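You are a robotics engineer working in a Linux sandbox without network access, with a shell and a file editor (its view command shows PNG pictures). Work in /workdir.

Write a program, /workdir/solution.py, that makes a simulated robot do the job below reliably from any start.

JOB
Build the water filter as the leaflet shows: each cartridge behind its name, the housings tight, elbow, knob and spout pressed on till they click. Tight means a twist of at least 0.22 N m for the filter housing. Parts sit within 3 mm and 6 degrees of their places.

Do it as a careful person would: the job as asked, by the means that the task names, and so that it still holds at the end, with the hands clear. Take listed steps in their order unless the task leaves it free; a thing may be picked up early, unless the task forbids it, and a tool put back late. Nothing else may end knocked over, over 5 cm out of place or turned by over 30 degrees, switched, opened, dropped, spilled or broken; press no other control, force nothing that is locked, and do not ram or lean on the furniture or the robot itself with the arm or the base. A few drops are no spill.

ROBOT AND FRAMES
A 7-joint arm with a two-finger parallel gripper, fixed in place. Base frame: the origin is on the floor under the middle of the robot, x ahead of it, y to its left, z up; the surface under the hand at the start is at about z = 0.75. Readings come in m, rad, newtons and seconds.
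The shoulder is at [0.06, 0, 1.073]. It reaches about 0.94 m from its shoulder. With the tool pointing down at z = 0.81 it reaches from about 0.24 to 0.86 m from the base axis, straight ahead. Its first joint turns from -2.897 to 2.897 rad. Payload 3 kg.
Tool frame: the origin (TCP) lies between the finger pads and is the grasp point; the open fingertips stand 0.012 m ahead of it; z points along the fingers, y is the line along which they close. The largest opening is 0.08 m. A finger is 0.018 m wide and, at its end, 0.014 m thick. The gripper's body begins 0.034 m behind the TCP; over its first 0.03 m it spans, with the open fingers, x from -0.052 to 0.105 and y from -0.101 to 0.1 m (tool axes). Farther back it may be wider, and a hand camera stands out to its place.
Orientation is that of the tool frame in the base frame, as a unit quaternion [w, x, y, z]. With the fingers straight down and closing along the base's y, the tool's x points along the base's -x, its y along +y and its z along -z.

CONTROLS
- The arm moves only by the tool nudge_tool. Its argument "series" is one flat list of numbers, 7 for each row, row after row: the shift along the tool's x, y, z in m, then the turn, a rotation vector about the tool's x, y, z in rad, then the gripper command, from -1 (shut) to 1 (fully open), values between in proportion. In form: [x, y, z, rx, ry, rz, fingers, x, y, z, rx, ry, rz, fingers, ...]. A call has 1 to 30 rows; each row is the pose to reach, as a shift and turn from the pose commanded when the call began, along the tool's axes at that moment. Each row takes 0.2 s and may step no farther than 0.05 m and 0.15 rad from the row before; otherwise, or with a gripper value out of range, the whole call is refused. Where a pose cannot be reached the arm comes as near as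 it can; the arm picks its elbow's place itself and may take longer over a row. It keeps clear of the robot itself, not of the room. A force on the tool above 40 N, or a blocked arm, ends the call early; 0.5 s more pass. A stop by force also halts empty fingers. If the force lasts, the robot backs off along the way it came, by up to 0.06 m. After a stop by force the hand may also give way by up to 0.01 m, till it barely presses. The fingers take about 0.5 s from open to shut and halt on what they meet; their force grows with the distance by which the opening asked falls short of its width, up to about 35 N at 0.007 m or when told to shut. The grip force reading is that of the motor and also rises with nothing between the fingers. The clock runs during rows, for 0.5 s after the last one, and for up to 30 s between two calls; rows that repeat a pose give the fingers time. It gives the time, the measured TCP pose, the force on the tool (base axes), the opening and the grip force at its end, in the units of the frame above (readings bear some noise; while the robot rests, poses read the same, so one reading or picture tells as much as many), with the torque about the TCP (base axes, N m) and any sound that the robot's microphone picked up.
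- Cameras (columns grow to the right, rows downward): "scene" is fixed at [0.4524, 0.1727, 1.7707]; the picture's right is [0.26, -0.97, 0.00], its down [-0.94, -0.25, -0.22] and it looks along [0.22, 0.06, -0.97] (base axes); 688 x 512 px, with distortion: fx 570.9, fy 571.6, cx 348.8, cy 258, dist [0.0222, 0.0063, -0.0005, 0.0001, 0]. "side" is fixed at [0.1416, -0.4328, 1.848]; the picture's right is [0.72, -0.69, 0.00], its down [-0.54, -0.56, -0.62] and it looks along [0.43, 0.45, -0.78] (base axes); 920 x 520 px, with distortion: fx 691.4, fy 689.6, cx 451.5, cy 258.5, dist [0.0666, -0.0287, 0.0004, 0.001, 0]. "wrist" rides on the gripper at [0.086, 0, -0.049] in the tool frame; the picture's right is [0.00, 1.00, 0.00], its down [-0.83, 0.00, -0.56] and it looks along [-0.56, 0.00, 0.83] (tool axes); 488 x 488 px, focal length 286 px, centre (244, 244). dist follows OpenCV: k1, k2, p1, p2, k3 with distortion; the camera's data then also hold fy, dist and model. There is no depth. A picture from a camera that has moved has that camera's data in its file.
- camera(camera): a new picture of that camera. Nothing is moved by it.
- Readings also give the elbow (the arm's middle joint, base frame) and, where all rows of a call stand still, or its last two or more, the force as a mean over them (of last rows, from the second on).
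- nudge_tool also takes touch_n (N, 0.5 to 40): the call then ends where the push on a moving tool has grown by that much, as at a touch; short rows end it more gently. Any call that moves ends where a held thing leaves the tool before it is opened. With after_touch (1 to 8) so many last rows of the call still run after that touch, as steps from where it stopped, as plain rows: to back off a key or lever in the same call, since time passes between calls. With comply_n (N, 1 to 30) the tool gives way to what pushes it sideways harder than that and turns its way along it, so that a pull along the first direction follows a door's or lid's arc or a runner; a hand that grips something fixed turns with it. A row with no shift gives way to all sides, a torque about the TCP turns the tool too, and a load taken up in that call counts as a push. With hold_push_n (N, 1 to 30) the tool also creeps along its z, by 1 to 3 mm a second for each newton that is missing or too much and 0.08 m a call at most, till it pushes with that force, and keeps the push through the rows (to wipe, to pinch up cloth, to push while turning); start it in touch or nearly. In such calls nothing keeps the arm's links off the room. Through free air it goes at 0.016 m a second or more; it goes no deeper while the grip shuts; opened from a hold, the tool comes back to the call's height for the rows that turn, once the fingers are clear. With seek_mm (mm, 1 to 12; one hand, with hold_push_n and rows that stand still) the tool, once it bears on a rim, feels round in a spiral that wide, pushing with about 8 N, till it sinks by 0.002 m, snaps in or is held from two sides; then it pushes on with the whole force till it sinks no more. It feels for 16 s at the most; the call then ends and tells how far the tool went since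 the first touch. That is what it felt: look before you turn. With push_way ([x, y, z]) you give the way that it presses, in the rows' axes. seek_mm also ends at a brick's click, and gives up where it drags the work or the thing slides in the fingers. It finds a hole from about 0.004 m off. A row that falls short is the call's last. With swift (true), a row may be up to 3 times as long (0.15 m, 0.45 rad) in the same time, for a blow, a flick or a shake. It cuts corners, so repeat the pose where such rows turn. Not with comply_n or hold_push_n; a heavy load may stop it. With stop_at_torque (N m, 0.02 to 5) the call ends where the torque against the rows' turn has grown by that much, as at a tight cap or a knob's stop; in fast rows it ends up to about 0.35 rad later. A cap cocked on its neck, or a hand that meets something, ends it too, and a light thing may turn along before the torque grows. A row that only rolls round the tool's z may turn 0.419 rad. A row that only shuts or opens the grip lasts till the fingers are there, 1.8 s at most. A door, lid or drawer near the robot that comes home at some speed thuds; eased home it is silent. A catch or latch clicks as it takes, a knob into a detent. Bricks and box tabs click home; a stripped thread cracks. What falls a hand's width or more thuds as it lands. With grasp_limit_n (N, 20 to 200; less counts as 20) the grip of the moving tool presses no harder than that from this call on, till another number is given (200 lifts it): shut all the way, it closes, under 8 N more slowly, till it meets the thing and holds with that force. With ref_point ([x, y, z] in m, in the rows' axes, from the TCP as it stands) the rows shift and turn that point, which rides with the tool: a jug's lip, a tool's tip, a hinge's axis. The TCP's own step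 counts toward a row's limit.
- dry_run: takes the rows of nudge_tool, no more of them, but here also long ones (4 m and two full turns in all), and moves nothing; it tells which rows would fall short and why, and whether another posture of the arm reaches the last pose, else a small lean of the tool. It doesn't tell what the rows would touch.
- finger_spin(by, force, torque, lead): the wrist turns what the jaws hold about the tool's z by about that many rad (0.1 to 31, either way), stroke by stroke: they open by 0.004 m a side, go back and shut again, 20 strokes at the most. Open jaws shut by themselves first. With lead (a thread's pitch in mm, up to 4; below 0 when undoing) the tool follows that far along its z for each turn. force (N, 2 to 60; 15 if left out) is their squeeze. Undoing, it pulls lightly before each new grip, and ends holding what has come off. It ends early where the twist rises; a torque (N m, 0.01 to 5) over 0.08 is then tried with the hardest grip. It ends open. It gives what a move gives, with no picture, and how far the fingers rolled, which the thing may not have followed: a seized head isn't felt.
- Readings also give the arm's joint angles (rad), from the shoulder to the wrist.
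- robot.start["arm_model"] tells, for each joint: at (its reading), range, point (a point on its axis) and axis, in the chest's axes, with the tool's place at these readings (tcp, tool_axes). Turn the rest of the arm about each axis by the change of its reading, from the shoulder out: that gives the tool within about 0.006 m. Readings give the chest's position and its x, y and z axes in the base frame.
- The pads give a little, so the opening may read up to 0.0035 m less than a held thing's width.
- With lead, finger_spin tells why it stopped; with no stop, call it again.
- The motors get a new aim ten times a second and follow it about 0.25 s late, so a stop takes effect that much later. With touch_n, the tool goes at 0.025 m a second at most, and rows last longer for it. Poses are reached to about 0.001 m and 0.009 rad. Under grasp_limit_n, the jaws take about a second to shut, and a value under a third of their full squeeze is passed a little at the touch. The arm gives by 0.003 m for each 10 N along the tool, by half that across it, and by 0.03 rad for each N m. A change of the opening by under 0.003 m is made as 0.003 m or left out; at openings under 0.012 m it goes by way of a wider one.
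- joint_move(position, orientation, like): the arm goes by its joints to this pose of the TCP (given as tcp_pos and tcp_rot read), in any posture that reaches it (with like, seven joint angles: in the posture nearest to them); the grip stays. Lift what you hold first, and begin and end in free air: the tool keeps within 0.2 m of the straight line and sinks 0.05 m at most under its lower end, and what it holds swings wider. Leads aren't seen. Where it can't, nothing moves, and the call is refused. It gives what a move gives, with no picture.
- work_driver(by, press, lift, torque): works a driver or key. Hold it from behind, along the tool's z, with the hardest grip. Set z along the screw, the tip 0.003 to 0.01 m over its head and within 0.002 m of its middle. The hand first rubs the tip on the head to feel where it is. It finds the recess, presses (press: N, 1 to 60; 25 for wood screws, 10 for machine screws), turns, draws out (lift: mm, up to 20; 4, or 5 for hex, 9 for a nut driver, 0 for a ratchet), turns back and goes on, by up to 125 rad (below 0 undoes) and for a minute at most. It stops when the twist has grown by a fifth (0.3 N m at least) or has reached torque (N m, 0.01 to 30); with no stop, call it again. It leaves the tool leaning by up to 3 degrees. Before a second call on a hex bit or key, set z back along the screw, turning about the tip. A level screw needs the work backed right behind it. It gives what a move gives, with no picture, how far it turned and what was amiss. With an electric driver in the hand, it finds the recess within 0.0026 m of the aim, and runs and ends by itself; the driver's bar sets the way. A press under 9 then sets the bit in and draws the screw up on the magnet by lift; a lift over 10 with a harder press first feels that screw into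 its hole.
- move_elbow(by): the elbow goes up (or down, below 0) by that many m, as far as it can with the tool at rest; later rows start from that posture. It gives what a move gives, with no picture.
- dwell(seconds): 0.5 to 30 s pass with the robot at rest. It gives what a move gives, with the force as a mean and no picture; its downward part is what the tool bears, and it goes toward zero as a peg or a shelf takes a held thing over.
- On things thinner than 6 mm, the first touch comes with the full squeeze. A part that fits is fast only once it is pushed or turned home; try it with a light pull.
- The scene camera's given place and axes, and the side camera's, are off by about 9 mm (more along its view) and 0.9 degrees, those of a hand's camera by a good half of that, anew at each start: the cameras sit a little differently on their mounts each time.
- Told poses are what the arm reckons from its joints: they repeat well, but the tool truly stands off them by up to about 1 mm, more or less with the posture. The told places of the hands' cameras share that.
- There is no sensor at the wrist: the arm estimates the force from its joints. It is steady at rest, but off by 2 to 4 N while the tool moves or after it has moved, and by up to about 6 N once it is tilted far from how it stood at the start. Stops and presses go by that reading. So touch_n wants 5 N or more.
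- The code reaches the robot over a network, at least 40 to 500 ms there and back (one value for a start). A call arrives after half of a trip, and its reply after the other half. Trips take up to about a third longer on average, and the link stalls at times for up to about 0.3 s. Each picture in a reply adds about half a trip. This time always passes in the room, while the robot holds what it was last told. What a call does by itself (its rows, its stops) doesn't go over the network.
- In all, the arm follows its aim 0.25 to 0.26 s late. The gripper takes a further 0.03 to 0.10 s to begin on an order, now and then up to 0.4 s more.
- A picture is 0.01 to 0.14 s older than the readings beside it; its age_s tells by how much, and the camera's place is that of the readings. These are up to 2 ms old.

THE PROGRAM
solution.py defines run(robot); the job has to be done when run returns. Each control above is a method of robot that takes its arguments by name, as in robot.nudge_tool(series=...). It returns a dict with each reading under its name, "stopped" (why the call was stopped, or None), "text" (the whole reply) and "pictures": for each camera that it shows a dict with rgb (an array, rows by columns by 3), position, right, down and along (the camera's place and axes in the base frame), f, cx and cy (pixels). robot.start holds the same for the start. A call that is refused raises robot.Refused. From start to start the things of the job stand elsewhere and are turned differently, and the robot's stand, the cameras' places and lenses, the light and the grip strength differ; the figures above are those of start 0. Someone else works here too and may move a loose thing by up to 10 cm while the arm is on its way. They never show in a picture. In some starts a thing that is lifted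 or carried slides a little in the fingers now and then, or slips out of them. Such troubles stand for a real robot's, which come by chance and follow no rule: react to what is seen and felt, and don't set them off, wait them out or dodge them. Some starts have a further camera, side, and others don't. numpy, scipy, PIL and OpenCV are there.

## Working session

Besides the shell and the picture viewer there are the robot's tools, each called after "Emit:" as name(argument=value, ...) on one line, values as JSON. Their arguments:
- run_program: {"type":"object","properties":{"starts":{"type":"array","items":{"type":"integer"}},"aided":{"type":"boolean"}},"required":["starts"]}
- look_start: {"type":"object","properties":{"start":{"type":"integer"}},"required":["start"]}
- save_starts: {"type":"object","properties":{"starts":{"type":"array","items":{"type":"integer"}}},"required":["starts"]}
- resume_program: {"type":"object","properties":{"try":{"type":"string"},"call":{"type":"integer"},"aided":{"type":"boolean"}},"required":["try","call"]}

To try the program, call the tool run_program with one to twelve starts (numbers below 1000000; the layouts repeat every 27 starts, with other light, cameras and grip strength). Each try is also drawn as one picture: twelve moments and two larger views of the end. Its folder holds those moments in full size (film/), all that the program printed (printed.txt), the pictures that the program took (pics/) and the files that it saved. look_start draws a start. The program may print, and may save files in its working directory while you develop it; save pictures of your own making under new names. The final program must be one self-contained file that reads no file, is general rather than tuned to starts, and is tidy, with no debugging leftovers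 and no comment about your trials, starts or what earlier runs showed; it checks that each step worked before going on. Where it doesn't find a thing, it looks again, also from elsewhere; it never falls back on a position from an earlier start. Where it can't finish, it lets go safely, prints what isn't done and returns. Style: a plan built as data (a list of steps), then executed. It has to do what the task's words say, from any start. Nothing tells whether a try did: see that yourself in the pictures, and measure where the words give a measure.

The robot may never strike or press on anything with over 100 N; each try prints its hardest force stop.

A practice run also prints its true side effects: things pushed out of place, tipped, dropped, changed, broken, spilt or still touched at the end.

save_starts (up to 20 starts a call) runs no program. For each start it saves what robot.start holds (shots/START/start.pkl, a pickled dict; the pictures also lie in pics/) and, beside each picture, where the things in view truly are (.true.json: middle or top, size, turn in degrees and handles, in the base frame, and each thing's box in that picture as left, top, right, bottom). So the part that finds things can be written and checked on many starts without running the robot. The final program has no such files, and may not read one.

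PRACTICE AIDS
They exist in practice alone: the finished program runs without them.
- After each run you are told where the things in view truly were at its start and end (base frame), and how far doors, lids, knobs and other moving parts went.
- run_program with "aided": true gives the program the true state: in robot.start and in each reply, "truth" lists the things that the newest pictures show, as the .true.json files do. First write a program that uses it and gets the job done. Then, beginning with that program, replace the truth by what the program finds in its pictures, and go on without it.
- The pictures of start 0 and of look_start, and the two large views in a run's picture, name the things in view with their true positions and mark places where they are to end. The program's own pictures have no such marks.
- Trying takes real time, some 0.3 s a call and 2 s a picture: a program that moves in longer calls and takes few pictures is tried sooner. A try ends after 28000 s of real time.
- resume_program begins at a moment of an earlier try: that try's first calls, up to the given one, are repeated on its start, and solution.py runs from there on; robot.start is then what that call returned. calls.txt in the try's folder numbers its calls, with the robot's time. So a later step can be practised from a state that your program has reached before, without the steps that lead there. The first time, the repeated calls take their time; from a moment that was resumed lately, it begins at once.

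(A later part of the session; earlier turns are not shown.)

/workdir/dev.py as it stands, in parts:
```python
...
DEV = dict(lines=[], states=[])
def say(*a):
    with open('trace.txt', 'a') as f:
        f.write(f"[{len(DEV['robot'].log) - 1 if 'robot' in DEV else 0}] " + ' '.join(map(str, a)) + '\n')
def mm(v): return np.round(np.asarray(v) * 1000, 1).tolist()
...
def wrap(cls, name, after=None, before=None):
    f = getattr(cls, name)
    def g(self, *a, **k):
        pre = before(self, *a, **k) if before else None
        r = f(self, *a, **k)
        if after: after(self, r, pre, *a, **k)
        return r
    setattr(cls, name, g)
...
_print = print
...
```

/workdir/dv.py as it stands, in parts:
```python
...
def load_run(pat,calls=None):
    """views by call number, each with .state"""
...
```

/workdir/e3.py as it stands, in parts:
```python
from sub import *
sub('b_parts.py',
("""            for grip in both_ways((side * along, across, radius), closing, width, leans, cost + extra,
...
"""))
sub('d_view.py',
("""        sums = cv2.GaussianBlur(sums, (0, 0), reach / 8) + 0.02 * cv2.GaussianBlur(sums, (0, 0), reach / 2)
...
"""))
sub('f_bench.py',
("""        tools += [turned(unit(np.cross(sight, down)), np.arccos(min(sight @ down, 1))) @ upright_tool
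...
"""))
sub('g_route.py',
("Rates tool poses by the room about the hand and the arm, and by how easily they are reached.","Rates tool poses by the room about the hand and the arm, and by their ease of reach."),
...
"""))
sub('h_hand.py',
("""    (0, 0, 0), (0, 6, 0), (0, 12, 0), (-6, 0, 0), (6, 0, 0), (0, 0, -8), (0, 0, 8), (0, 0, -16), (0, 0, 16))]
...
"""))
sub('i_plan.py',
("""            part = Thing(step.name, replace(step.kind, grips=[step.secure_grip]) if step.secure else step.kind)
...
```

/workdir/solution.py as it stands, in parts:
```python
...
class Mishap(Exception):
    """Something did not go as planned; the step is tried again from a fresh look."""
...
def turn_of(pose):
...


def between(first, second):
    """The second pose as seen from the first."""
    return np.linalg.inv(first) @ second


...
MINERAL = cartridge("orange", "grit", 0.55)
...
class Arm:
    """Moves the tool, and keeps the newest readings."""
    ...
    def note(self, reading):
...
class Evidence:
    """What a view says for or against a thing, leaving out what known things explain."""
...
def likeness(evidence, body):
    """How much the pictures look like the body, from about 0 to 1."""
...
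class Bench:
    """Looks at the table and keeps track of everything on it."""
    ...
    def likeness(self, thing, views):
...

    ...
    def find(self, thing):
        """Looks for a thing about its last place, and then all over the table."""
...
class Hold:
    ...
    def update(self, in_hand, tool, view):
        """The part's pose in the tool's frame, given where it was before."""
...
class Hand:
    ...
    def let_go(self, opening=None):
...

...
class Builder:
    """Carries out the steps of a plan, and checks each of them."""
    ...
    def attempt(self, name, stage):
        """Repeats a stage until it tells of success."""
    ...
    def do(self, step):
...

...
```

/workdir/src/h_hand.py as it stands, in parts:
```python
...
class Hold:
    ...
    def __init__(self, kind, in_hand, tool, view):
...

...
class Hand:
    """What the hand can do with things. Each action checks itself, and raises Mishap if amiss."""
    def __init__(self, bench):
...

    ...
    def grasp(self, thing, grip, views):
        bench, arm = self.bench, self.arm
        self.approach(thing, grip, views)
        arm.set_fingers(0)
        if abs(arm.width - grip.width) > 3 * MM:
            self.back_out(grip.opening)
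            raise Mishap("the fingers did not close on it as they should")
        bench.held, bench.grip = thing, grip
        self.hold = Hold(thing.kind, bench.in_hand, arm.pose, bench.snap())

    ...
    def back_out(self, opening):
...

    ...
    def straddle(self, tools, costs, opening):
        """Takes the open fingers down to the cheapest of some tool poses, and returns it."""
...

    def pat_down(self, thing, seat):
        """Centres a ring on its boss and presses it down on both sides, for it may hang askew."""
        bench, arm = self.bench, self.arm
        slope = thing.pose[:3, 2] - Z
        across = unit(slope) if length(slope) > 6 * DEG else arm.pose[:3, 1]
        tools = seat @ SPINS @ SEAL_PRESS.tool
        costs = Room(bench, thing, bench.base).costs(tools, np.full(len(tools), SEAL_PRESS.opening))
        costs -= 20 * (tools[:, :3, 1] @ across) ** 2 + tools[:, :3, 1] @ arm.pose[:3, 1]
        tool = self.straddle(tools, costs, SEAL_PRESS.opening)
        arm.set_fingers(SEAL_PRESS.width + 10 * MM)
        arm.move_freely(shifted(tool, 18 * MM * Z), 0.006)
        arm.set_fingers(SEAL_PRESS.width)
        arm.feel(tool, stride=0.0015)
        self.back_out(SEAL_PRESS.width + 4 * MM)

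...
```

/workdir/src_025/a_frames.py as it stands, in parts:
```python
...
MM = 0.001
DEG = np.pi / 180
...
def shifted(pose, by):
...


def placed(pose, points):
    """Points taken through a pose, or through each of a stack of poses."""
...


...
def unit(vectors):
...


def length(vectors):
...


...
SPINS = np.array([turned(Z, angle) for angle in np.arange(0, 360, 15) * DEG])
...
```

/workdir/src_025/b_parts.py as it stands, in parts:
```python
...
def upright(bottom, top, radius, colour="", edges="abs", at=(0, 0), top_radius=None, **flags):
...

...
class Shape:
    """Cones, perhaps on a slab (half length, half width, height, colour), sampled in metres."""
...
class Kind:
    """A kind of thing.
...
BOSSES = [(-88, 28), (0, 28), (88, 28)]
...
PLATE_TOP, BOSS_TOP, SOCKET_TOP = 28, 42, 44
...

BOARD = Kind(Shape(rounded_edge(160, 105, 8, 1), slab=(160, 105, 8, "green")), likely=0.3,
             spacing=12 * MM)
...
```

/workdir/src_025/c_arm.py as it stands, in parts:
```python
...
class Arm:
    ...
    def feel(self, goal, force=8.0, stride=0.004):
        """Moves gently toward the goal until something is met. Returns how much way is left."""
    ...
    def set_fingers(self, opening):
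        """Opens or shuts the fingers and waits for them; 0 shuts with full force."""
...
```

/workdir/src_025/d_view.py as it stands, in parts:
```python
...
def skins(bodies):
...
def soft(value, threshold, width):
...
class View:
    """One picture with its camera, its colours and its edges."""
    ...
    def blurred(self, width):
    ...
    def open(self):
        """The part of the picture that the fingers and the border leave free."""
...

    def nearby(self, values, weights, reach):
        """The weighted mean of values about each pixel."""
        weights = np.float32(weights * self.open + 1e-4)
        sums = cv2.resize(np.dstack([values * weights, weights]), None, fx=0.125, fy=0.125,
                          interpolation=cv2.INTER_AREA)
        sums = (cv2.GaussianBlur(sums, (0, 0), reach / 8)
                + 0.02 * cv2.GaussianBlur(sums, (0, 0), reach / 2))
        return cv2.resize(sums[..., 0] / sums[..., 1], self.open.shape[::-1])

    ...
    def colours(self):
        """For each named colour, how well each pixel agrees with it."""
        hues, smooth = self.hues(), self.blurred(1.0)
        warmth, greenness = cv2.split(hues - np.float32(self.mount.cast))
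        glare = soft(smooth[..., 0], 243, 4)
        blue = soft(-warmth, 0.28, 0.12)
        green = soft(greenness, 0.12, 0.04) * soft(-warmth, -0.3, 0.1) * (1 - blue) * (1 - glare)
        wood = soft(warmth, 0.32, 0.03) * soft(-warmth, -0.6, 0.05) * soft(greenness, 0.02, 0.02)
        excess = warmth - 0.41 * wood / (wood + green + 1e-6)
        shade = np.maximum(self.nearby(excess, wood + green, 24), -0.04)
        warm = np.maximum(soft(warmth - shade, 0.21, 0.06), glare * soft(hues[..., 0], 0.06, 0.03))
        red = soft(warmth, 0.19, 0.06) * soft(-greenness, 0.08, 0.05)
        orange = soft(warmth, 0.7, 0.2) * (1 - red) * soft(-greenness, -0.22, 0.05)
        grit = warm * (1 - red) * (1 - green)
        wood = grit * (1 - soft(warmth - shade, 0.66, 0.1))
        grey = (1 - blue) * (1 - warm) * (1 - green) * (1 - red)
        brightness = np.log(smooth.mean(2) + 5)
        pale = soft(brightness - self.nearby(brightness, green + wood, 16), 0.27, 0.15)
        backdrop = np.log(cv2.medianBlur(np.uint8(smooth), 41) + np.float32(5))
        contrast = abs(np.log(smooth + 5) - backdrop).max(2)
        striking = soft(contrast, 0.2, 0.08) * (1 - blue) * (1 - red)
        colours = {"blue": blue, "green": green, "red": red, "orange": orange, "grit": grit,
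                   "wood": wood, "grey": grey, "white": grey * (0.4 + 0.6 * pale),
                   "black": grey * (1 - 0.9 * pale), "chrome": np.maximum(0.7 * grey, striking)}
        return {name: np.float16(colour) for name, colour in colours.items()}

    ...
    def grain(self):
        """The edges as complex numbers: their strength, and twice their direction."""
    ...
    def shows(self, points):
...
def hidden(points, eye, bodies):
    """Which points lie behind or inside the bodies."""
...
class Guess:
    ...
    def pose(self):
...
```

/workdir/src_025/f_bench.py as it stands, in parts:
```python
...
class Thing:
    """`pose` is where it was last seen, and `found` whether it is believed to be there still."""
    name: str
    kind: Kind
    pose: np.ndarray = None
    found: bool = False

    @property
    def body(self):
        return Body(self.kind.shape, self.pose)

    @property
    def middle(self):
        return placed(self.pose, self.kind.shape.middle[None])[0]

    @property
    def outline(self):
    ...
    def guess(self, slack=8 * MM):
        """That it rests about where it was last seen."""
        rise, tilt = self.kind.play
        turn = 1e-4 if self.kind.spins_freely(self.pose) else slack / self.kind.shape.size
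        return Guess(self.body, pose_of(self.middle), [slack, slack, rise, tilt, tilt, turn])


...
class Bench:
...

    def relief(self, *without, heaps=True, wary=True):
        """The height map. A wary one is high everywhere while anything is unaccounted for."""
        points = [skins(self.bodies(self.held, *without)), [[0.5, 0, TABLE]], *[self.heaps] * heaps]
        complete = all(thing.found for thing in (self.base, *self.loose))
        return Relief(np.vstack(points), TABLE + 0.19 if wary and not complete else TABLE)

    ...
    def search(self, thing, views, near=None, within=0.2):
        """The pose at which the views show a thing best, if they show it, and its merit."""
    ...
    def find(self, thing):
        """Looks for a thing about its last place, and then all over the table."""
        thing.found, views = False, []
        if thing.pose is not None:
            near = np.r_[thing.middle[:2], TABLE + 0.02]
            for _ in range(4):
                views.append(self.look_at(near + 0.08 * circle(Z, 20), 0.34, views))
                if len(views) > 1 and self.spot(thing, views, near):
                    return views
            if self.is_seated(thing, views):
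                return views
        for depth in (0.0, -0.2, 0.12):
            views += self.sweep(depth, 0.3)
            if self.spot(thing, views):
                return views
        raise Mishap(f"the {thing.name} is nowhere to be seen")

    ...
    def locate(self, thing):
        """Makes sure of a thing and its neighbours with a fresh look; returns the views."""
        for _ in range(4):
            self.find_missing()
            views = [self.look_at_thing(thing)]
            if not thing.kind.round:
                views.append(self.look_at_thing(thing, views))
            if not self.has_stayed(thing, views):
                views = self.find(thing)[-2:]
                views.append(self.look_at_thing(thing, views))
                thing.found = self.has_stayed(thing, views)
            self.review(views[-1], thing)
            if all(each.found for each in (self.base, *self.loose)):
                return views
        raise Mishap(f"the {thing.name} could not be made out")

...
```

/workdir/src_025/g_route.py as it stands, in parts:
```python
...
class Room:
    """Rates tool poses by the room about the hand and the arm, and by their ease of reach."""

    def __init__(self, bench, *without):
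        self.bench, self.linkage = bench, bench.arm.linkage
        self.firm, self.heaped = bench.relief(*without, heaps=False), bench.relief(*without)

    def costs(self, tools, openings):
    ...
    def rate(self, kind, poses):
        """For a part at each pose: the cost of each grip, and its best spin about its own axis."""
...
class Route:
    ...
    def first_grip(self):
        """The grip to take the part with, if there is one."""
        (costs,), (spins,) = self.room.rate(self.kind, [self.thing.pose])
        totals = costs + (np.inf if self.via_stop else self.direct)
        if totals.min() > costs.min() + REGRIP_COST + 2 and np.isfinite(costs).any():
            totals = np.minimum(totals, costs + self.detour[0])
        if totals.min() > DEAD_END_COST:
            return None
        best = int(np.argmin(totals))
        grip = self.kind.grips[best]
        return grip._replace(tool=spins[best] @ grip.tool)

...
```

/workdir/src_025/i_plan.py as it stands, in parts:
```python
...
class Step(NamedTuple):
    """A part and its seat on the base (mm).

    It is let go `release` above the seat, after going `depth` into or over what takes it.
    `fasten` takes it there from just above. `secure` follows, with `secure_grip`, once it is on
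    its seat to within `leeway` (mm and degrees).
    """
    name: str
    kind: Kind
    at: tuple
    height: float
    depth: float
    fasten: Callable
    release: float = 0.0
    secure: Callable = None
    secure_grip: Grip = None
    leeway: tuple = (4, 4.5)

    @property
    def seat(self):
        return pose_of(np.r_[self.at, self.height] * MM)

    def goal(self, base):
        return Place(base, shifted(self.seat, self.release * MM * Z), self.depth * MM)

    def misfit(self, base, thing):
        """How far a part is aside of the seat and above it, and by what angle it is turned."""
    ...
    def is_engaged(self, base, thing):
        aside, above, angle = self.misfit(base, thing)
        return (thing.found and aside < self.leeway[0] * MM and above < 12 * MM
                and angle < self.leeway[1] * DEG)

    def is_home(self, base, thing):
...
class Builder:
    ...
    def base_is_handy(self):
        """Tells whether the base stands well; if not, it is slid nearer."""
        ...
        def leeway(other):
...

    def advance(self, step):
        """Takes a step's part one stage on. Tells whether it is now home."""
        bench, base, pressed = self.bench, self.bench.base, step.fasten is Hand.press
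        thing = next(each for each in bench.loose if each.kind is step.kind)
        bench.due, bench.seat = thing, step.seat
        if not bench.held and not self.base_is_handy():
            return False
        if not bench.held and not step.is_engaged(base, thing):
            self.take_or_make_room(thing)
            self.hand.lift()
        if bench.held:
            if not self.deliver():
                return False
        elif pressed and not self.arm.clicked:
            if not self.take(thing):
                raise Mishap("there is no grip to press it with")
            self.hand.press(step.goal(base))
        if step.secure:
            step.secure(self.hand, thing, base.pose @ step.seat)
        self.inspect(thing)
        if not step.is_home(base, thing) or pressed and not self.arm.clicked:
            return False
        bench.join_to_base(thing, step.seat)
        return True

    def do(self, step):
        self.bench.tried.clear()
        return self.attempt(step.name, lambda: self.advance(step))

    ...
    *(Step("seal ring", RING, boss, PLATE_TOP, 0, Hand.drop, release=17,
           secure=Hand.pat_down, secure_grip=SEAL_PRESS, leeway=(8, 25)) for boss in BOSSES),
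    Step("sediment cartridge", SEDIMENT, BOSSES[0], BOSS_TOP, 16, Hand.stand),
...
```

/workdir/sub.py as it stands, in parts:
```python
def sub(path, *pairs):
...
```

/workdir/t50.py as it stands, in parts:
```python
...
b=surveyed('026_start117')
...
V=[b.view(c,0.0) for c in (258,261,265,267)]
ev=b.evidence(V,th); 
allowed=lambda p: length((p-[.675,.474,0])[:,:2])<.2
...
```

```bash
cd /workdir && export OMP_NUM_THREADS=1 && cp -r src src_026 && python - <<'E'
from sub import *
sub('d_view.py',
('''    def nearby(self, values, weights, reach):''','''    def speckles(self):
        """How much fine detail there is about each pixel; single edges and lines do not count."""
        level = np.log(self.blurred(0.7).mean(2) + 10)
        detail = cv2.GaussianBlur(abs(level - cv2.medianBlur(level, 5)), (0, 0), 1)
        return cv2.medianBlur(np.uint8(np.minimum(1000 * detail, 255)), 7)

    def nearby(self, values, weights, reach):'''),
('''        grit = warm * (1 - red) * (1 - green)
        wood = grit * (1 - soft(warmth - shade, 0.66, 0.1))
''','''        tan = warm * (1 - red) * (1 - green)
        wood = tan * (1 - soft(warmth - shade, 0.66, 0.1))
        grit = tan * (0.3 + 0.7 * soft(np.float32(self.speckles()), 16, 5))
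'''))
sub('b_parts.py',
('''BOARD = Kind(''','''PINS = Shape([upright(BOSS_TOP, 58, 6, at=at) for at in BOSSES])

BOARD = Kind('''))
sub('f_bench.py',
('''    """`pose` is where it was last seen, and `found` whether it is believed to be there still."""
''','''    """`pose` is where it was last seen, and `found` whether it is believed to be there still.

    A thing that has gone `astray` may lean or lie on others."""
'''),
('''    found: bool = False

''','''    found: bool = False
    astray: bool = False

'''),
('''        rise, tilt = self.kind.play
''','''        rise, tilt = (6 * MM, 10 * DEG) if self.astray else self.kind.play
'''),
('''    def relief(self, *without, heaps=True, wary=True):''','''    def relief(self, *without, heaps=True, wary=True, pins=False):'''),
('''        complete = all(''','''        if pins:
            points.append(placed(self.base.pose, PINS.skin))
        complete = all('''),
('''        thing.found, views = False, []
''','''        thing.found, thing.astray, views = False, thing in self.loose, []
'''),
('''            if not thing.kind.round:
                views.append''','''            if thing.astray or not thing.kind.round:
                views.append'''))
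sub('g_route.py',
('''    def __init__(self, bench, *without):
        self.bench, self.linkage = bench, bench.arm.linkage
        self.firm, self.heaped = bench.relief(*without, heaps=False), bench.relief(*without)
''','''    def __init__(self, bench, *without, pins=False):
        self.bench, self.linkage = bench, bench.arm.linkage
        self.firm = bench.relief(*without, heaps=False, pins=pins)
        self.heaped = bench.relief(*without)
'''),
('''        (costs,), (spins,) = self.room.rate(self.kind, [self.thing.pose])
''','''        room = Room(self.bench, self.thing, pins=True)
        (costs,), (spins,) = room.rate(self.kind, [self.thing.pose])
'''))
sub('h_hand.py',
('''        bench.held, bench.grip = thing, grip
''','''        bench.held, bench.grip, thing.astray = thing, grip, False
'''),
('''    def pat_down(self, thing, seat):
        """Centres a ring on its boss and presses it down on both sides, for it may hang askew."""
        bench, arm = self.bench, self.arm
''','''    def unhook(self, thing, seat, aside):
        """Pushes a ring that hangs on the pin, some way aside, back over its boss."""
        bench, arm = self.bench, self.arm
        tools = shifted(seat, aside / 2 - 2.3 * MM * Z) @ SPINS @ SEAL_PRESS.tool
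        costs = Room(bench, thing).costs(tools, np.full(len(tools), 0.08))
        tool = self.straddle(tools, costs - 100 * (tools[:, :3, 1] @ unit(aside)) ** 2, 0.08)
        arm.feel(shifted(tool, -aside / 2))
        arm.set_fingers(SEAL_PRESS.width + 11 * MM)
        self.back_out(SEAL_PRESS.opening)

    def pat_down(self, thing, seat):
        """Centres a ring on its boss and presses it down on both sides, for it may hang askew."""
        bench, arm = self.bench, self.arm
        aside = (thing.pose - seat)[:3, 3] * [1, 1, 0]
        if length(aside) > 7 * MM:
            self.unhook(thing, seat, aside)
'''))
sub('i_plan.py',
('''    its seat to within `leeway` (mm and degrees).''','''    its seat to within `leeway` (mm aside, mm above and degrees).'''),
('''    leeway: tuple = (4, 4.5)''','''    leeway: tuple = (4, 12, 4.5)'''),
('''        aside, above, angle = self.misfit(base, thing)
        return (thing.found and aside < self.leeway[0] * MM and above < 12 * MM
                and angle < self.leeway[1] * DEG)
''','''        leeway = np.multiply(self.leeway, (MM, MM, DEG))
        return thing.found and thing.kind is self.kind and all(self.misfit(base, thing) < leeway)
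'''),
('''leeway=(8, 25))''','''leeway=(21, 19, 40))'''),
('''    def advance(self, step):
        """Takes a step's part one stage on. Tells whether it is now home."""
        bench, base, pressed = self.bench, self.bench.base, step.fasten is Hand.press
        thing = next(each for each in bench.loose if each.kind is step.kind)
        bench.due, bench.seat = thing, step.seat
        if not bench.held and not self.base_is_handy():
            return False
''','''    def advance(self):
        """Takes the next part one stage on. Tells whether it is now home."""
        bench, base, step = self.bench, self.bench.base, self.to_do[0]
        thing = next(each for each in bench.loose if each.kind is step.kind)
        bench.due, bench.seat, pressed = thing, step.seat, step.fasten is Hand.press
        if not bench.held and not self.base_is_handy():
            return False
        self.to_do.sort(key=lambda each: not each.is_engaged(base, thing))
        if step is not self.to_do[0]:
            return False
'''),
('''lambda: self.advance(step))''','''self.advance)'''))
E
grep -n "leeway=" src/i_plan.py; sed -i 's/ev=b.evidence(V,th); /th.astray=True; ev=b.evidence(V,th); /' t50.py; python t50.py; for i in 0 1; do echo; done; cat t41.py
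```

```text
233:           secure=Hand.pat_down, secure_grip=SEAL_PRESS, leeway=(21, 19, 40)) for boss in BOSSES),
[0.709 0.568 0.775] [ 0.437  0.894 -0.103] 0.44 0.62 0.74 0.0
[0.709 0.568 0.774] [-0.437 -0.894  0.102] 0.44 0.62 0.73 0.0
[0.756 0.281 0.773] [-0.864  0.425 -0.27 ] 0.39 0.36 0.41 0.21
[0.756 0.282 0.784] [-0.9    0.423 -0.101] 0.38 0.37 0.36 0.09
[0.703 0.546 0.791] [-0.117  0.057  0.992] 0.38 0.34 0.46 0.05
[0.72  0.556 0.769] [ 0.851  0.524 -0.024] 0.37 0.35 0.41 0.01
[0.766 0.279 0.776] [-0.803  0.571 -0.17 ] 0.36 0.32 0.39 0.14
[0.715 0.557 0.772] [-0.85  -0.506  0.148] 0.36 0.34 0.39 0.01
free [0.709 0.568 0.775] [ 0.438  0.893 -0.103] 0.6198903415781493 0.7363920363496732
[array([0.95, 0.62, 0.61]), array([0.92, 0.73, 0.52]), array([0.95, 0.5 , 0.65]), array([0.96, 0.74, 0.54])]


from rp import *
import dv
class Stop(Exception): pass
def loc(t): raise Stop
for run in sys.argv[1:]:
    n=int(run.split('start')[1]); t0=time.process_time()
    b=bench_for(run,n); b.locate=loc
    P=pics(run)
    try: b.survey()
    except Stop: pass
    except Exception as e: print(run,'EXC',repr(e)); continue
    T=truth(n); out=[]
    for t in b.loose:
        if not t.found: out.append(f'{t.name} MISSED'); continue
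        C=[u for u in T if t.name.split()[0] in u['name'] and 'board' not in u['name']]
        if not C: continue
        e=min(length(t.middle-u['centre']) for u in C)*1000
        if e>5: out.append(f'{t.name} {e:.0f}')
    print(run,len(b.seen),'%.0fs'%(time.process_time()-t0),out,flush=True)
```

View /workdir/viz/m.png

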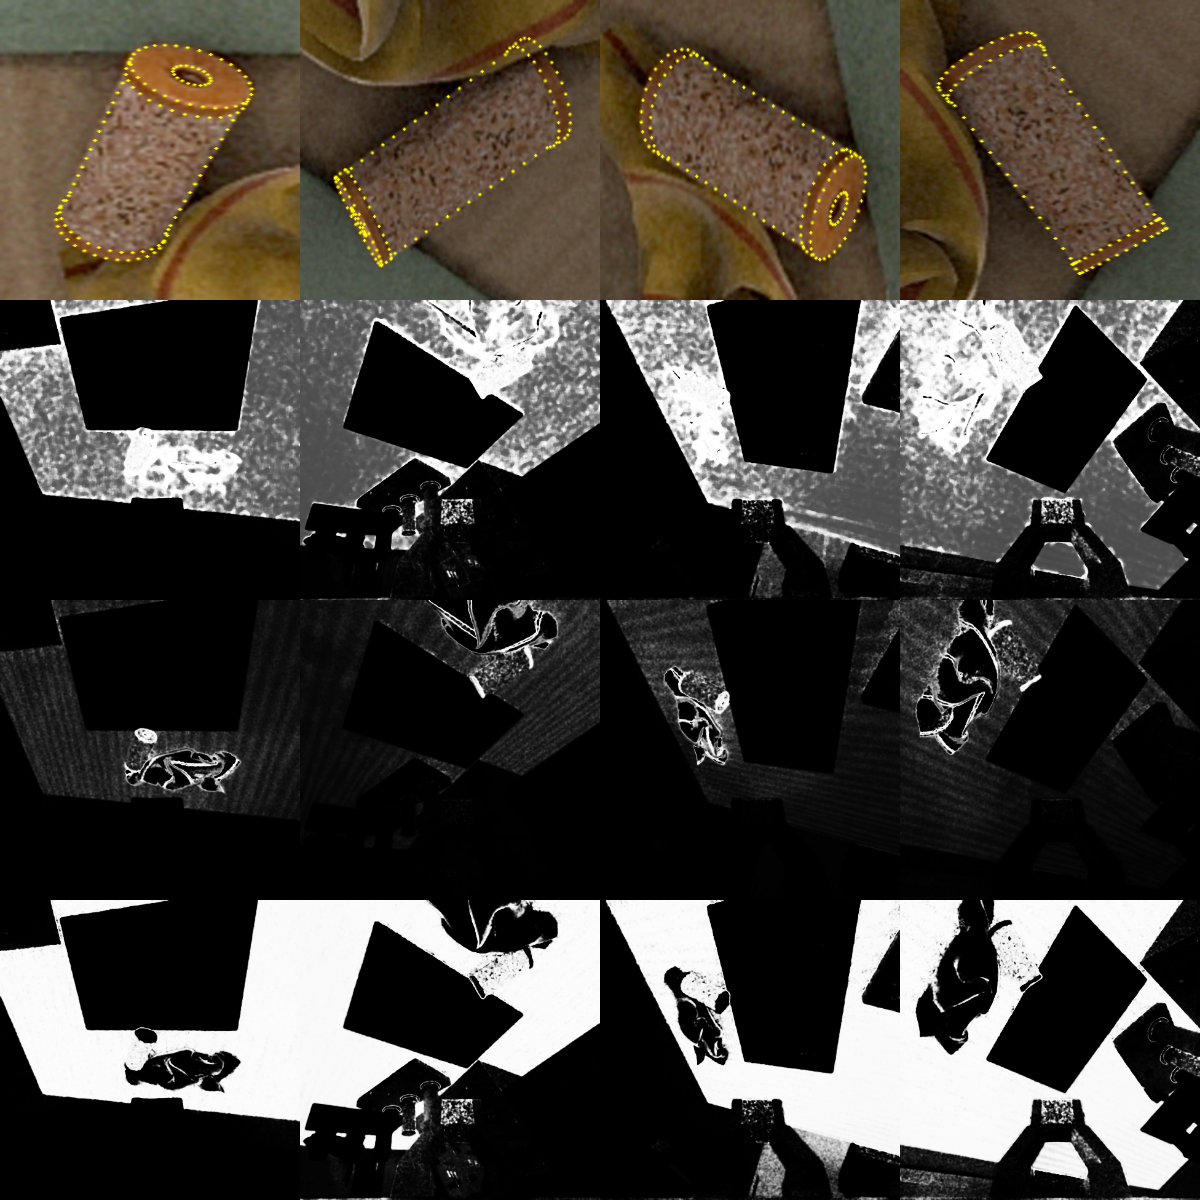

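```bash
cd /workdir && export OMP_NUM_THREADS=1 && python - <<'E'
from sub import *
sub('d_view.py',
('''        """How much fine detail there is about each pixel; single edges and lines do not count."""
''','''        """How surely each pixel lies among speckles that stand out from the picture's grain."""
'''),
('''        return cv2.medianBlur(np.uint8(np.minimum(1000 * detail, 255)), 7)
''','''        detail = np.float32(cv2.medianBlur(np.uint8(np.minimum(1000 * detail, 255)), 7))
        return soft(detail, 11 + 1.3 * np.median(detail), 5)
'''),
('''0.7 * soft(np.float32(self.speckles()), 16, 5))''','''0.7 * self.speckles())'''))
E
python t50.py | cut -c1-100 | head -4
cat > t53.py <<'E'
# likeness of the standing mineral cartridge, old and new
from dv import *
import dv
new=View.speckles
out=[]
for d in sorted(glob.glob('runs/01[789]*')):
    if not os.path.exists(d+'/states.pkl'): continue
    r=[]
    for f in (lambda s:1.0,new):
        View.speckles=f
        V=load_run(d[5:],lambda s:25<s['call']<200 and not s['held'] and any(n.startswith('min') and fd for n,p,fd in s['things'])); L=[]
        for v in list(V.values())[:12]:
            th=[t for t in v.things if t.kind is MINERAL][0]; others=[t.body for t in v.things if t.found and t is not th and t.name!='board']
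            P=th.outline
            if (v.shows(P)&~hidden(P,v.eye,others)).mean()>.6 and length(th.middle-v.eye)<.45: L.append(likeness([Evidence(v,skins(others))],th.body))
        r.append(L)
    if r[0]: print(d[5:],len(r[0]),np.round(np.min(r,1),2),np.round(np.mean(r,1),2),end=' | ',flush=True)
E
timeout 500 python t53.py
cat > inject.py <<'E'


# ---- fault injection: every part is dropped once on its way ----
RNG = np.random.default_rng(int(time.time() * 1000) % 100000)
DROPPED = []
_travel = Arm.travel
def travel(self, goal, relief, load=np.empty((0, 3))):
    bench = DEV['bench']; t = bench.held
    if not t or t is bench.base or t in DROPPED or RNG.random() < 0.0: return _travel(self, goal, relief, load)
    DROPPED.append(t)
    def follow(poses, **o):
        del self.follow
        poses = list(poses); k = int(RNG.integers(0, len(poses) - 1)); head, tail = poses[:max(k - 6, 0)], poses[max(k - 6, 0):k + 3]
        if head: self.follow(head)
        rows = []
        for i, p in enumerate(tail):
            s = between(self.pose, p); rows.append(np.r_[s[:3, 3], turn_of(s), -1 if i + len(head) < k else min((self.width + 0.012) / 0.04 - 1, 1)])
        self.note(self.robot.nudge_tool(series=np.concatenate(rows).tolist()))
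        say('INJECT drop', t.name, k, len(poses), mm(self.pose[:3, 3]))
        self.robot.dwell(seconds=0.5); self.set_fingers(0)
        raise Mishap('the part slipped (injected)')
    self.follow = follow
    return _travel(self, goal, relief, load)
Arm.travel = travel
wrap(Bench, 'survey', None, lambda s: DEV.update(bench=s))
ATTEMPTS = 7
def build(self):
    res = []
    if self.attempt("looking round", self.bench.survey):
        while self.to_do:
            ok = self.do(self.to_do[0]); step = self.to_do.pop(0)
            res.append(step.name[:3] + ('+' if ok else '-'))
            if not ok:
                say('GIVEN UP', step.name); b = self.bench
                if b.held: self.attempt('x', lambda: self.hand.let_go() or True)
                lost = [t for t in b.loose if not t.found]
                t = next((t for t in lost if t.kind is step.kind), None) or next(t for t in b.loose if t.kind is step.kind)
                b.loose.remove(t)
                for t in lost:
                    if t in b.loose and any(s.kind is t.kind for s in self.to_do):
                        try: b.find(t)
                        except Mishap:
                            b.loose.remove(t); self.to_do.remove(next(s for s in self.to_do if s.kind is t.kind)); res.append(t.name[:3] + '?')
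    _print(' '.join(res))
Builder.build = build
def print(*a): say('!!', *a)
_find = Bench.sweep
def sweep(self, depth=0.0, wider=0.0):
    n = DEV['sweeps'] = DEV.get('sweeps', 0) + (wider > 0)
    if n > 3 and wider: raise Mishap('no more sweeps')
    return _find(self, depth, wider)
Bench.sweep = sweep
wrap(Builder, 'do', None, lambda s, st: DEV.update(sweeps=0))
E
cat src/*.py dev.py inject.py > solution.py; python -c "import solution"
```

```text
[0.709 0.568 0.774] [-0.436 -0.894  0.102] 0.42 0.61 0.73 0.0
[0.709 0.568 0.775] [ 0.437  0.894 -0.103] 0.41 0.62 0.74 0.0
[0.709 0.568 0.774] [-0.437 -0.894  0.103] 0.4 0.61 0.73 0.0
[0.703 0.546 0.791] [-0.117  0.057  0.992] 0.36 0.32 0.46 0.05
017_start23 1 [0.66 0.64] [0.66 0.64] | 017_start27 2 [0.68 0.68] [0.73 0.73] | 017_start30 1 [0.67 0.67] [0.67 0.67] | 017_start31 3 [0.65 0.65] [0.72 0.72] | 017_start32 6 [0.61 0.61] [0.67 0.67] | 017_start34 1 [0.68 0.68] [0.68 0.68] | 017_start36 2 [0.72 0.72] [0.74 0.74] | 017_start37 2 [0.75 0.71] [0.75 0.71] | 018_start56 1 [0.74 0.7 ] [0.74 0.7 ] | 018_start57 1 [0.75 0.75] [0.75 0.75] | 018_start58 2 [0.78 0.77] [0.79 0.79] | 018_start59 1 [0.61 0.6 ] [0.61 0.6 ] | 018_start61 1 [0.78 0.78] [0.78 0.78] | 018_start64 2 [0.7 0.7] [0.73 0.72] | 018_start67 1 [0.78 0.78] [0.78 0.78] | 018_start74 2 [0.68 0.68] [0.72 0.71] | 019_start101 1 [0.69 0.69] [0.69 0.69] | 019_start58 3 [0.68 0.68] [0.75 0.75] | 019_start66 2 [0.76 0.76] [0.77 0.77] | 019_start70 3 [0.66 0.65] [0.73 0.7 ] | 019_start76 2 [0.71 0.69] [0.72 0.7 ] | 019_start79 2 [0.74 0.74] [0.77 0.76] | 019_start83 1 [0.63 0.61] [0.63 0.61] | 019_start84 1 [0.79 0.79] [0.79 0.79] | 019_start88 1 [0.67 0.66] [0.67 0.66] | 
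```

Emit:
run_program(starts=[108,113,117,123], aided=true)

```text
start 108: the program ran to its end; ended at 2445 s after 1008 calls; force stops 0; side effects: none; picture: runs/033_start108/film.png
truly, at the start (base frame, m): filter base middle [0.643, 0.201, 0.779], turned -17.0 degrees; seal ring middle [0.577, 0.424, 0.768], turned 90.0 degrees; sediment cartridge middle [0.773, 0.524, 0.803], turned 90.0 degrees; seal ring middle [0.675, 0.424, 0.768], turned 90.0 degrees; carbon cartridge middle [0.577, 0.524, 0.803], turned 90.0 degrees; seal ring middle [0.773, 0.424, 0.768], turned 90.0 degrees; mineral cartridge middle [0.675, 0.524, 0.803], turned 90.0 degrees; filter housing middle [0.562, -0.042, 0.822], turned 89.0 degrees; filter housing middle [0.643, -0.042, 0.822], turned 8.0 degrees; filter housing middle [0.771, -0.047, 0.822], turned 53.0 degrees; inlet elbow middle [0.53, -0.154, 0.767], turned -119.0 degrees; valve knob middle [0.628, -0.137, 0.768], turned -79.0 degrees; filter spout middle [0.742, -0.153, 0.844], turned -92.0 degrees; housing board middle [0.659, -0.092, 0.762], turned -91.0 degrees
truly, at the end (base frame, m): filter base middle [0.642, 0.202, 0.779], turned -16.0 degrees; seal ring middle [0.566, 0.253, 0.78], turned -5.0 degrees; sediment cartridge middle [0.566, 0.253, 0.837], turned -139.0 degrees; seal ring middle [0.65, 0.229, 0.78], turned 147.0 degrees; carbon cartridge middle [0.649, 0.228, 0.837], turned 129.0 degrees; seal ring middle [0.734, 0.205, 0.78], turned 156.0 degrees; mineral cartridge middle [0.734, 0.204, 0.837], turned 7.0 degrees; filter housing middle [0.65, 0.229, 0.846], turned 178.0 degrees; filter housing middle [0.566, 0.253, 0.846], turned -30.0 degrees; filter housing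 middle [0.799, 0.149, 0.779], turned -14.0 degrees; inlet elbow middle [0.523, 0.178, 0.8], turned -17.0 degrees; valve knob middle [0.629, 0.158, 0.794], turned 55.0 degrees; filter spout middle [0.727, 0.101, 0.865], turned -13.0 degrees; filter leaflet middle [0.945, 0.197, 0.883], turned -92.0 degrees; housing board middle [0.659, -0.092, 0.762], turned -91.0 degrees
sea+ sea+ sea+ sed+ car+ min+ hou+ hou+ hou- elb+ kno+ spo+

start 113: the program ran to its end; ended at 3167 s after 1291 calls; force stops 2, the hardest at 44 N; side effects: filter carbon was dropped, not set down; filter case0 was dropped, not set down; filter case1 was dropped, not set down; picture: runs/033_start113/film.png
truly, at the start (base frame, m): filter base middle [0.47, 0.528, 0.779], turned 3.0 degrees; seal ring middle [0.25, 0.637, 0.768], turned 135.0 degrees; sediment cartridge middle [0.317, 0.846, 0.803], turned 135.0 degrees; seal ring middle [0.319, 0.706, 0.768], turned 135.0 degrees; carbon cartridge middle [0.194, 0.718, 0.803], turned 29.0 degrees; seal ring middle [0.388, 0.776, 0.768], turned 135.0 degrees; mineral cartridge middle [0.264, 0.769, 0.803], turned -81.0 degrees; filter housing middle [0.572, 0.277, 0.822], turned 140.0 degrees; filter housing middle [0.634, 0.353, 0.822], turned 140.0 degrees; filter housing middle [0.697, 0.428, 0.822], turned 140.0 degrees; inlet elbow middle [0.645, 0.2, 0.78], turned -40.0 degrees; valve knob middle [0.708, 0.276, 0.768], turned 140.0 degrees; filter spout middle [0.765, 0.377, 0.767], turned -130.0 degrees; cartridge board middle [0.285, 0.74, 0.758], turned -45.0 degrees; napkin middle [0.108, 0.835, 0.77], its own corners [[0.14, 0.838, 0.751], [0.049, 0.736, 0.77], [0.038, 0.79, 0.814], [0.194, 0.949, 0.756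]], 21% lying open
truly, at the end (base frame, m): filter base middle [0.469, 0.528, 0.779], turned 3.0 degrees; seal ring middle [0.467, 0.556, 0.78], turned 40.0 degrees; sediment cartridge middle [0.381, 0.551, 0.837], turned -27.0 degrees; seal ring middle [0.473, 0.556, 0.789], turned -173.0 degrees; carbon cartridge middle [0.538, 0.519, 0.806], turned -101.0 degrees; seal ring middle [0.4, 0.6, 0.774], turned 20.0 degrees; mineral cartridge middle [0.5, 0.675, 0.771], turned 66.0 degrees; filter housing middle [0.214, -0.016, 0.075], turned -171.0 degrees; filter housing middle [0.539, 0.424, 0.779], turned -86.0 degrees; filter housing middle [0.561, 0.519, 0.813], turned -177.0 degrees; inlet elbow middle [0.364, 0.466, 0.8], turned 3.0 degrees; valve knob middle [0.472, 0.482, 0.794], turned 160.0 degrees; filter spout middle [0.721, 0.319, 0.776], turned -37.0 degrees; housing board middle [0.671, 0.322, 0.762], turned -40.0 degrees; checked towel middle [0.816, 0.18, 0.773], its own corners [[0.815, 0.187, 0.751], [0.816, 0.28, 0.756], [0.788, 0.159, 0.78], [0.708, 0.103, 0.751]], 20% lying open; filter leaflet middle [0.656, 0.758, 0.883], turned -44.0 degrees
sea- sea+ sea- sed+ car+ min- hou- hou- hou- elb+ kno+ spo-

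start 117: the program ran to its end; ended at 2521 s after 1000 calls; force stops 4, the hardest at 40 N; side effects: filter case2 was dropped, not set down; filter mineral was dropped, not set down; filter case1 was dropped, not set down; filter case0 was dropped, not set down; picture: runs/033_start117/film.png
truly, at the start (base frame, m): filter base middle [0.716, 0.147, 0.779], turned -106.0 degrees; seal ring middle [0.577, 0.374, 0.768], turned 90.0 degrees; sediment cartridge middle [0.773, 0.474, 0.803], turned 90.0 degrees; seal ring middle [0.675, 0.374, 0.768], turned 90.0 degrees; carbon cartridge middle [0.596, 0.481, 0.803], turned -103.0 degrees; seal ring middle [0.773, 0.374, 0.768], turned 90.0 degrees; mineral cartridge middle [0.675, 0.474, 0.803], turned 90.0 degrees; filter housing middle [0.561, -0.086, 0.822], turned 89.0 degrees; filter housing middle [0.653, -0.108, 0.822], turned -159.0 degrees; filter housing middle [0.751, -0.102, 0.822], turned -109.0 degrees; inlet elbow middle [0.547, -0.192, 0.78], turned -91.0 degrees; valve knob middle [0.663, -0.208, 0.768], turned 26.0 degrees; filter spout middle [0.741, -0.196, 0.844], turned -91.0 degrees; cartridge board middle [0.675, 0.422, 0.758], turned -90.0 degrees; napkin middle [0.617, 0.614, 0.77], its own corners [[0.641, 0.593, 0.751], [0.505, 0.586, 0.77], [0.535, 0.632, 0.814], [0.758, 0.634, 0.756]], 21% lying open
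truly, at the end (base frame, m): filter base middle [0.716, 0.148, 0.779], turned -107.0 degrees; seal ring middle [0.768, 0.225, 0.78], turned 134.0 degrees; sediment cartridge middle [0.875, 0.702, 0.771], turned 91.0 degrees; seal ring middle [0.744, 0.141, 0.78], turned 143.0 degrees; carbon cartridge middle [0.743, 0.14, 0.837], turned 15.0 degrees; seal ring middle [0.719, 0.057, 0.78], turned -57.0 degrees; mineral cartridge middle [0.718, 0.057, 0.837], turned 119.0 degrees; filter housing middle [0.743, 0.14, 0.846], turned 17.0 degrees; filter housing middle [0.822, 0.069, 0.779], turned -1.0 degrees; filter housing middle [0.768, 0.225, 0.846], turned -65.0 degrees; inlet elbow middle [0.485, -0.208, 0.775], turned -83.0 degrees; valve knob middle [0.672, 0.161, 0.794], turned -7.0 degrees; filter spout middle [0.616, 0.066, 0.865], turned -107.0 degrees; filter leaflet middle [0.974, 0.154, 0.883], turned -85.0 degrees; housing board middle [0.658, -0.136, 0.762], turned -91.0 degrees; cartridge board middle [0.675, 0.422, 0.758], turned -90.0 degrees
sea+ sea+ sea+ sed- car+ min+ hou+ hou+ hou- elb- kno+ spo+

start 123: the program ran to its end; ended at 2907 s after 1165 calls; force stops 4, the hardest at 52 N; side effects: filter case1 on the floor; filter case2 was dropped, not set down; filter case1 was dropped, not set down; picture: runs/033_start123/film.png
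truly, at the start (base frame, m): filter base middle [0.626, 0.127, 0.779], turned -170.0 degrees; seal ring middle [0.556, 0.302, 0.768], turned 97.0 degrees; sediment cartridge middle [0.738, 0.426, 0.803], turned 97.0 degrees; seal ring middle [0.654, 0.314, 0.768], turned 97.0 degrees; carbon cartridge middle [0.544, 0.401, 0.803], turned 97.0 degrees; seal ring middle [0.751, 0.326, 0.768], turned 97.0 degrees; mineral cartridge middle [0.651, 0.426, 0.803], turned -98.0 degrees; filter housing middle [0.569, -0.13, 0.822], turned 90.0 degrees; filter housing middle [0.667, -0.129, 0.822], turned 90.0 degrees; filter housing middle [0.755, -0.134, 0.822], turned 78.0 degrees; inlet elbow middle [0.558, -0.236, 0.78], turned -90.0 degrees; valve knob middle [0.673, -0.246, 0.768], turned -97.0 degrees; filter spout middle [0.752, -0.235, 0.844], turned -90.0 degrees; cartridge board middle [0.648, 0.362, 0.758], turned -83.0 degrees
truly, at the end (base frame, m): filter base middle [0.625, 0.126, 0.779], turned -170.0 degrees; seal ring middle [0.716, 0.114, 0.78], turned -96.0 degrees; sediment cartridge middle [0.717, 0.114, 0.837], turned 35.0 degrees; seal ring middle [0.63, 0.098, 0.78], turned -15.0 degrees; carbon cartridge middle [0.644, 0.229, 0.77], turned 108.0 degrees; seal ring middle [0.543, 0.083, 0.78], turned -76.0 degrees; mineral cartridge middle [0.543, 0.084, 0.837], turned 38.0 degrees; filter housing middle [0.63, 0.098, 0.846], turned 57.0 degrees; filter housing middle [0.281, -0.411, 0.029], turned -45.0 degrees; filter housing middle [0.543, 0.083, 0.846], turned -11.0 degrees; inlet elbow middle [0.722, 0.2, 0.8], turned -170.0 degrees; valve knob middle [0.617, 0.171, 0.794], turned 88.0 degrees; filter spout middle [0.506, 0.179,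 0.865], turned -169.0 degrees; cartridge board middle [0.647, 0.363, 0.758], turned -83.0 degrees
sea+ sea+ sea+ sed+ car- min+ hou- hou+ hou+ elb+ kno+ spo+
```

```bash
cd /workdir && cat > fs.py <<'E'
import sys,re
# failed or troubled steps of a traced run, compactly
for run in sys.argv[2:]:
    steps=re.split(r'(?m)^(?=\[\d+\] STEP)',open(f'runs/{run}/trace.txt').read())[1:]
    for s in steps:
        L=s.split('\n'); bad='GIVEN UP' in s; n=sum('!!' in l for l in L)
        if not (bad or n>int(sys.argv[1])): continue
        print('==',run,L[0][:40],'FAILED' if bad else 'ok'); last=None; k=0
        for l in L[1:]:
            if not re.search(r'INJECT|!!|spot|stayed|grasp |inspect|bring',l) or 'injected' in l: continue
            key=re.sub(r'^\[\d+\]\s*','',l); key=re.sub(r'(seal|sediment|carbon|mineral) (ring|cartridge)',lambda m:m[1][:3],key)
            short=re.sub(r'[-\d. ,\[\]]+','',key)
            if short==last: continue
            last=short; k+=1
            if k<17: print('  ',l.split()[0],key[:100])
E
python fs.py 9 033_start108 033_start117 033_start123
```

```text
== 033_start108 [629] STEP housing t=1508 cpu 197 rss 36 FAILED
   [632] stayed housing True 0.82 err[1.8, -0.3, 0.1] z0.758 t0
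   [632] grasp housing w40 lean 0.2
   [642] bring to base lean 0.2
   [644] INJECT drop housing 27 37 [739.6, 187.7, 1028.9]
   [655] spot housing True 2 err[1.4, -1.0, -3.0] z0.744 t91
   [661] stayed housing True 0.59 err[1.2, -1.2, 0.3] z0.744 t91
   [661] !! housing: no grip leads to its place
   [667] stayed housing True 0.60 err[1.3, -1.3, 0.6] z0.744 t91
   [667] !! housing: no grip leads to its place
   [674] stayed housing True 0.59 err[1.7, -1.2, 0.3] z0.744 t91
   [674] !! housing: no grip leads to its place
   [681] stayed housing True 0.60 err[1.1, -1.2, 0.6] z0.744 t91
   [681] !! housing: no grip leads to its place
   [689] stayed housing True 0.58 err[1.4, -1.1, 0.4] z0.744 t91
   [689] !! housing: no grip leads to its place
   [697] stayed housing True 0.60 err[1.2, -1.3, 0.7] z0.744 t91
== 033_start117 [233] STEP sediment cartridge t=553 cpu  FAILED
   [236] stayed sed True 0.72 err[0.1, -2.3, 1.0] z0.758 t0
   [236] grasp sed w40 lean 29.9
   [249] bring to base lean 29.8
   [251] INJECT drop sed 18 88 [779.7, 418.1, 889.2]
   [260] spot sed False 2 err[-98.1, -270.2, 94.9] z0.75 t90
   [318] !! sed: the sed is nowhere to be seen
   [326] spot sed False 2 err[-98.1, -270.2, 94.9] z0.75 t90
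   [332] !! sed: no more sweeps
   [338] spot sed False 2 err[-98.1, -270.2, 94.9] z0.75 t90
   [346] !! sed: no more sweeps
   [354] spot sed False 2 err[-98.1, -270.2, 94.9] z0.75 t90
   [360] !! sed: no more sweeps
   [367] spot sed False 2 err[-98.1, -270.2, 94.9] z0.75 t90
   [374] !! sed: no more sweeps
   [381] spot sed False 2 err[-98.1, -270.2, 94.9] z0.75 t90
   [388] !! sed: no more sweeps
== 033_start117 [717] STEP housing t=1863 cpu 293 rss 59 FAILED
   [724] stayed housing True 0.49 err[0.0, -0.1, 0.3] z0.738 t90
   [724] grasp housing w56 lean 43.9
   [727] !! housing: a move was cut short (stopped in row 11: the force on the tool passed its limit at 40 N 
   [735] stayed housing True 0.50 err[-0.1, -0.1, 0.3] z0.738 t90
   [735] grasp housing w56 lean 43.9
   [738] !! housing: a move was cut short (stopped in row 12: the force on the tool passed its limit at 40 N 
   [745] stayed housing True 0.49 err[0.1, -0.1, 0.5] z0.738 t90
   [745] grasp housing w56 lean 43.6
   [748] !! housing: a move was cut short (stopped in row 12: the force on the tool passed its limit at 40 N 
   [754] stayed housing True 0.53 err[-0.0, -0.1, 0.5] z0.738 t90
   [754] grasp housing w56 lean 43.6
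   [757] !! housing: a move was cut short (stopped in row 12: the force on the tool passed its limit at 40 N 
   [763] stayed housing True 0.52 err[-0.0, -0.0, 0.3] z0.738 t90
   [763] grasp housing w56 lean 43.8
   [773] !! housing: the fingers met something on their way to it
   [779] stayed housing True 0.61 err[0.4, -0.6, 0.4] z0.738 t90
== 033_start117 [804] STEP elbow t=2098 cpu 331 rss 592 FAILED
   [811] stayed elbow True 0.61 err[0.0, -0.1, -0.1] z0.76 t0 y-91.0
   [811] grasp elbow w19 lean 30.3
   [820] bring to base lean 30.2
   [821] INJECT drop elbow 4 31 [556.2, -193.1, 965.3]
   [831] spot elbow True 2 err[0.2, 0.8, -0.4] z0.749 t161 y-84.0
   [837] stayed elbow True 0.48 err[0.6, 0.2, 0.6] z0.749 t161 y-84.0
   [837] !! elbow: no grip leads to its place
   [844] stayed elbow True 0.55 err[0.3, 0.2, 0.1] z0.749 t161 y-84.0
   [844] !! elbow: no grip leads to its place
   [850] stayed elbow True 0.52 err[0.4, 0.1, 0.5] z0.749 t161 y-84.0
   [850] !! elbow: no grip leads to its place
   [857] stayed elbow True 0.54 err[0.4, 0.2, 0.2] z0.749 t161 y-84.0
   [857] !! elbow: no grip leads to its place
   [865] stayed elbow True 0.51 err[0.3, 0.2, 0.2] z0.749 t161 y-84.0
   [865] !! elbow: no grip leads to its place
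   [874] stayed elbow True 0.49 err[0.5, 0.6, 0.2] z0.749 t161 y-84.0
== 033_start123 [335] STEP carbon cartridge t=745 cpu 13 FAILED
   [338] stayed car True 0.58 err[0.4, -0.3, 0.8] z0.758 t0
   [338] grasp car w40 lean 0.1
   [350] bring to base lean 0.3
   [352] INJECT drop car 8 17 [629.9, 138.8, 892.6]
   [361] spot car False 2 err[-5.9, -79.1, 74.7] z0.744 t59
   [416] !! car: the car is nowhere to be seen
   [423] spot car False 2 err[-5.9, -79.1, 74.7] z0.744 t59
   [429] !! car: no more sweeps
   [434] spot car False 2 err[-5.9, -79.1, 74.7] z0.744 t59
   [439] !! car: no more sweeps
   [444] spot car False 2 err[-5.9, -79.1, 74.7] z0.744 t59
   [452] !! car: no more sweeps
   [457] spot car False 2 err[-5.9, -79.1, 74.7] z0.744 t59
   [463] !! car: no more sweeps
   [472] spot car False 2 err[-5.9, -79.1, 74.7] z0.744 t59
   [481] !! car: no more sweeps
== 033_start123 [542] STEP housing t=1305 cpu 262 rss 57 FAILED
   [545] stayed housing True 0.81 err[0.7, 1.1, 0.8] z0.758 t0
   [545] grasp housing w40 lean 0.3
   [556] bring to base lean 0.2
   [558] INJECT drop housing 8 19 [706.5, 5.1, 1030.9]
   [568] spot housing True 2 err[0.4, 0.7, 0.3] z0.747 t81
   [573] stayed housing True 0.71 err[0.4, 0.9, -0.1] z0.747 t81
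   [573] grasp housing w56 lean 6.5
   [584] bring to table lean 15.0
   [599] stayed housing True 0.68 err[0.5, 0.4, 0.0] z0.744 t91
   [599] grasp housing w57 lean 40.8
   [609] bring to base lean 49.9
   [613] !! housing: the base is not where it was seen
   [622] spot base False 2 err[-0.5, 0.9, 1.0]
   [677] !! housing: the base is nowhere to be seen
   [684] spot base False 2 err[-0.5, 0.9, 1.0]
   [691] !! housing: no more sweeps
```

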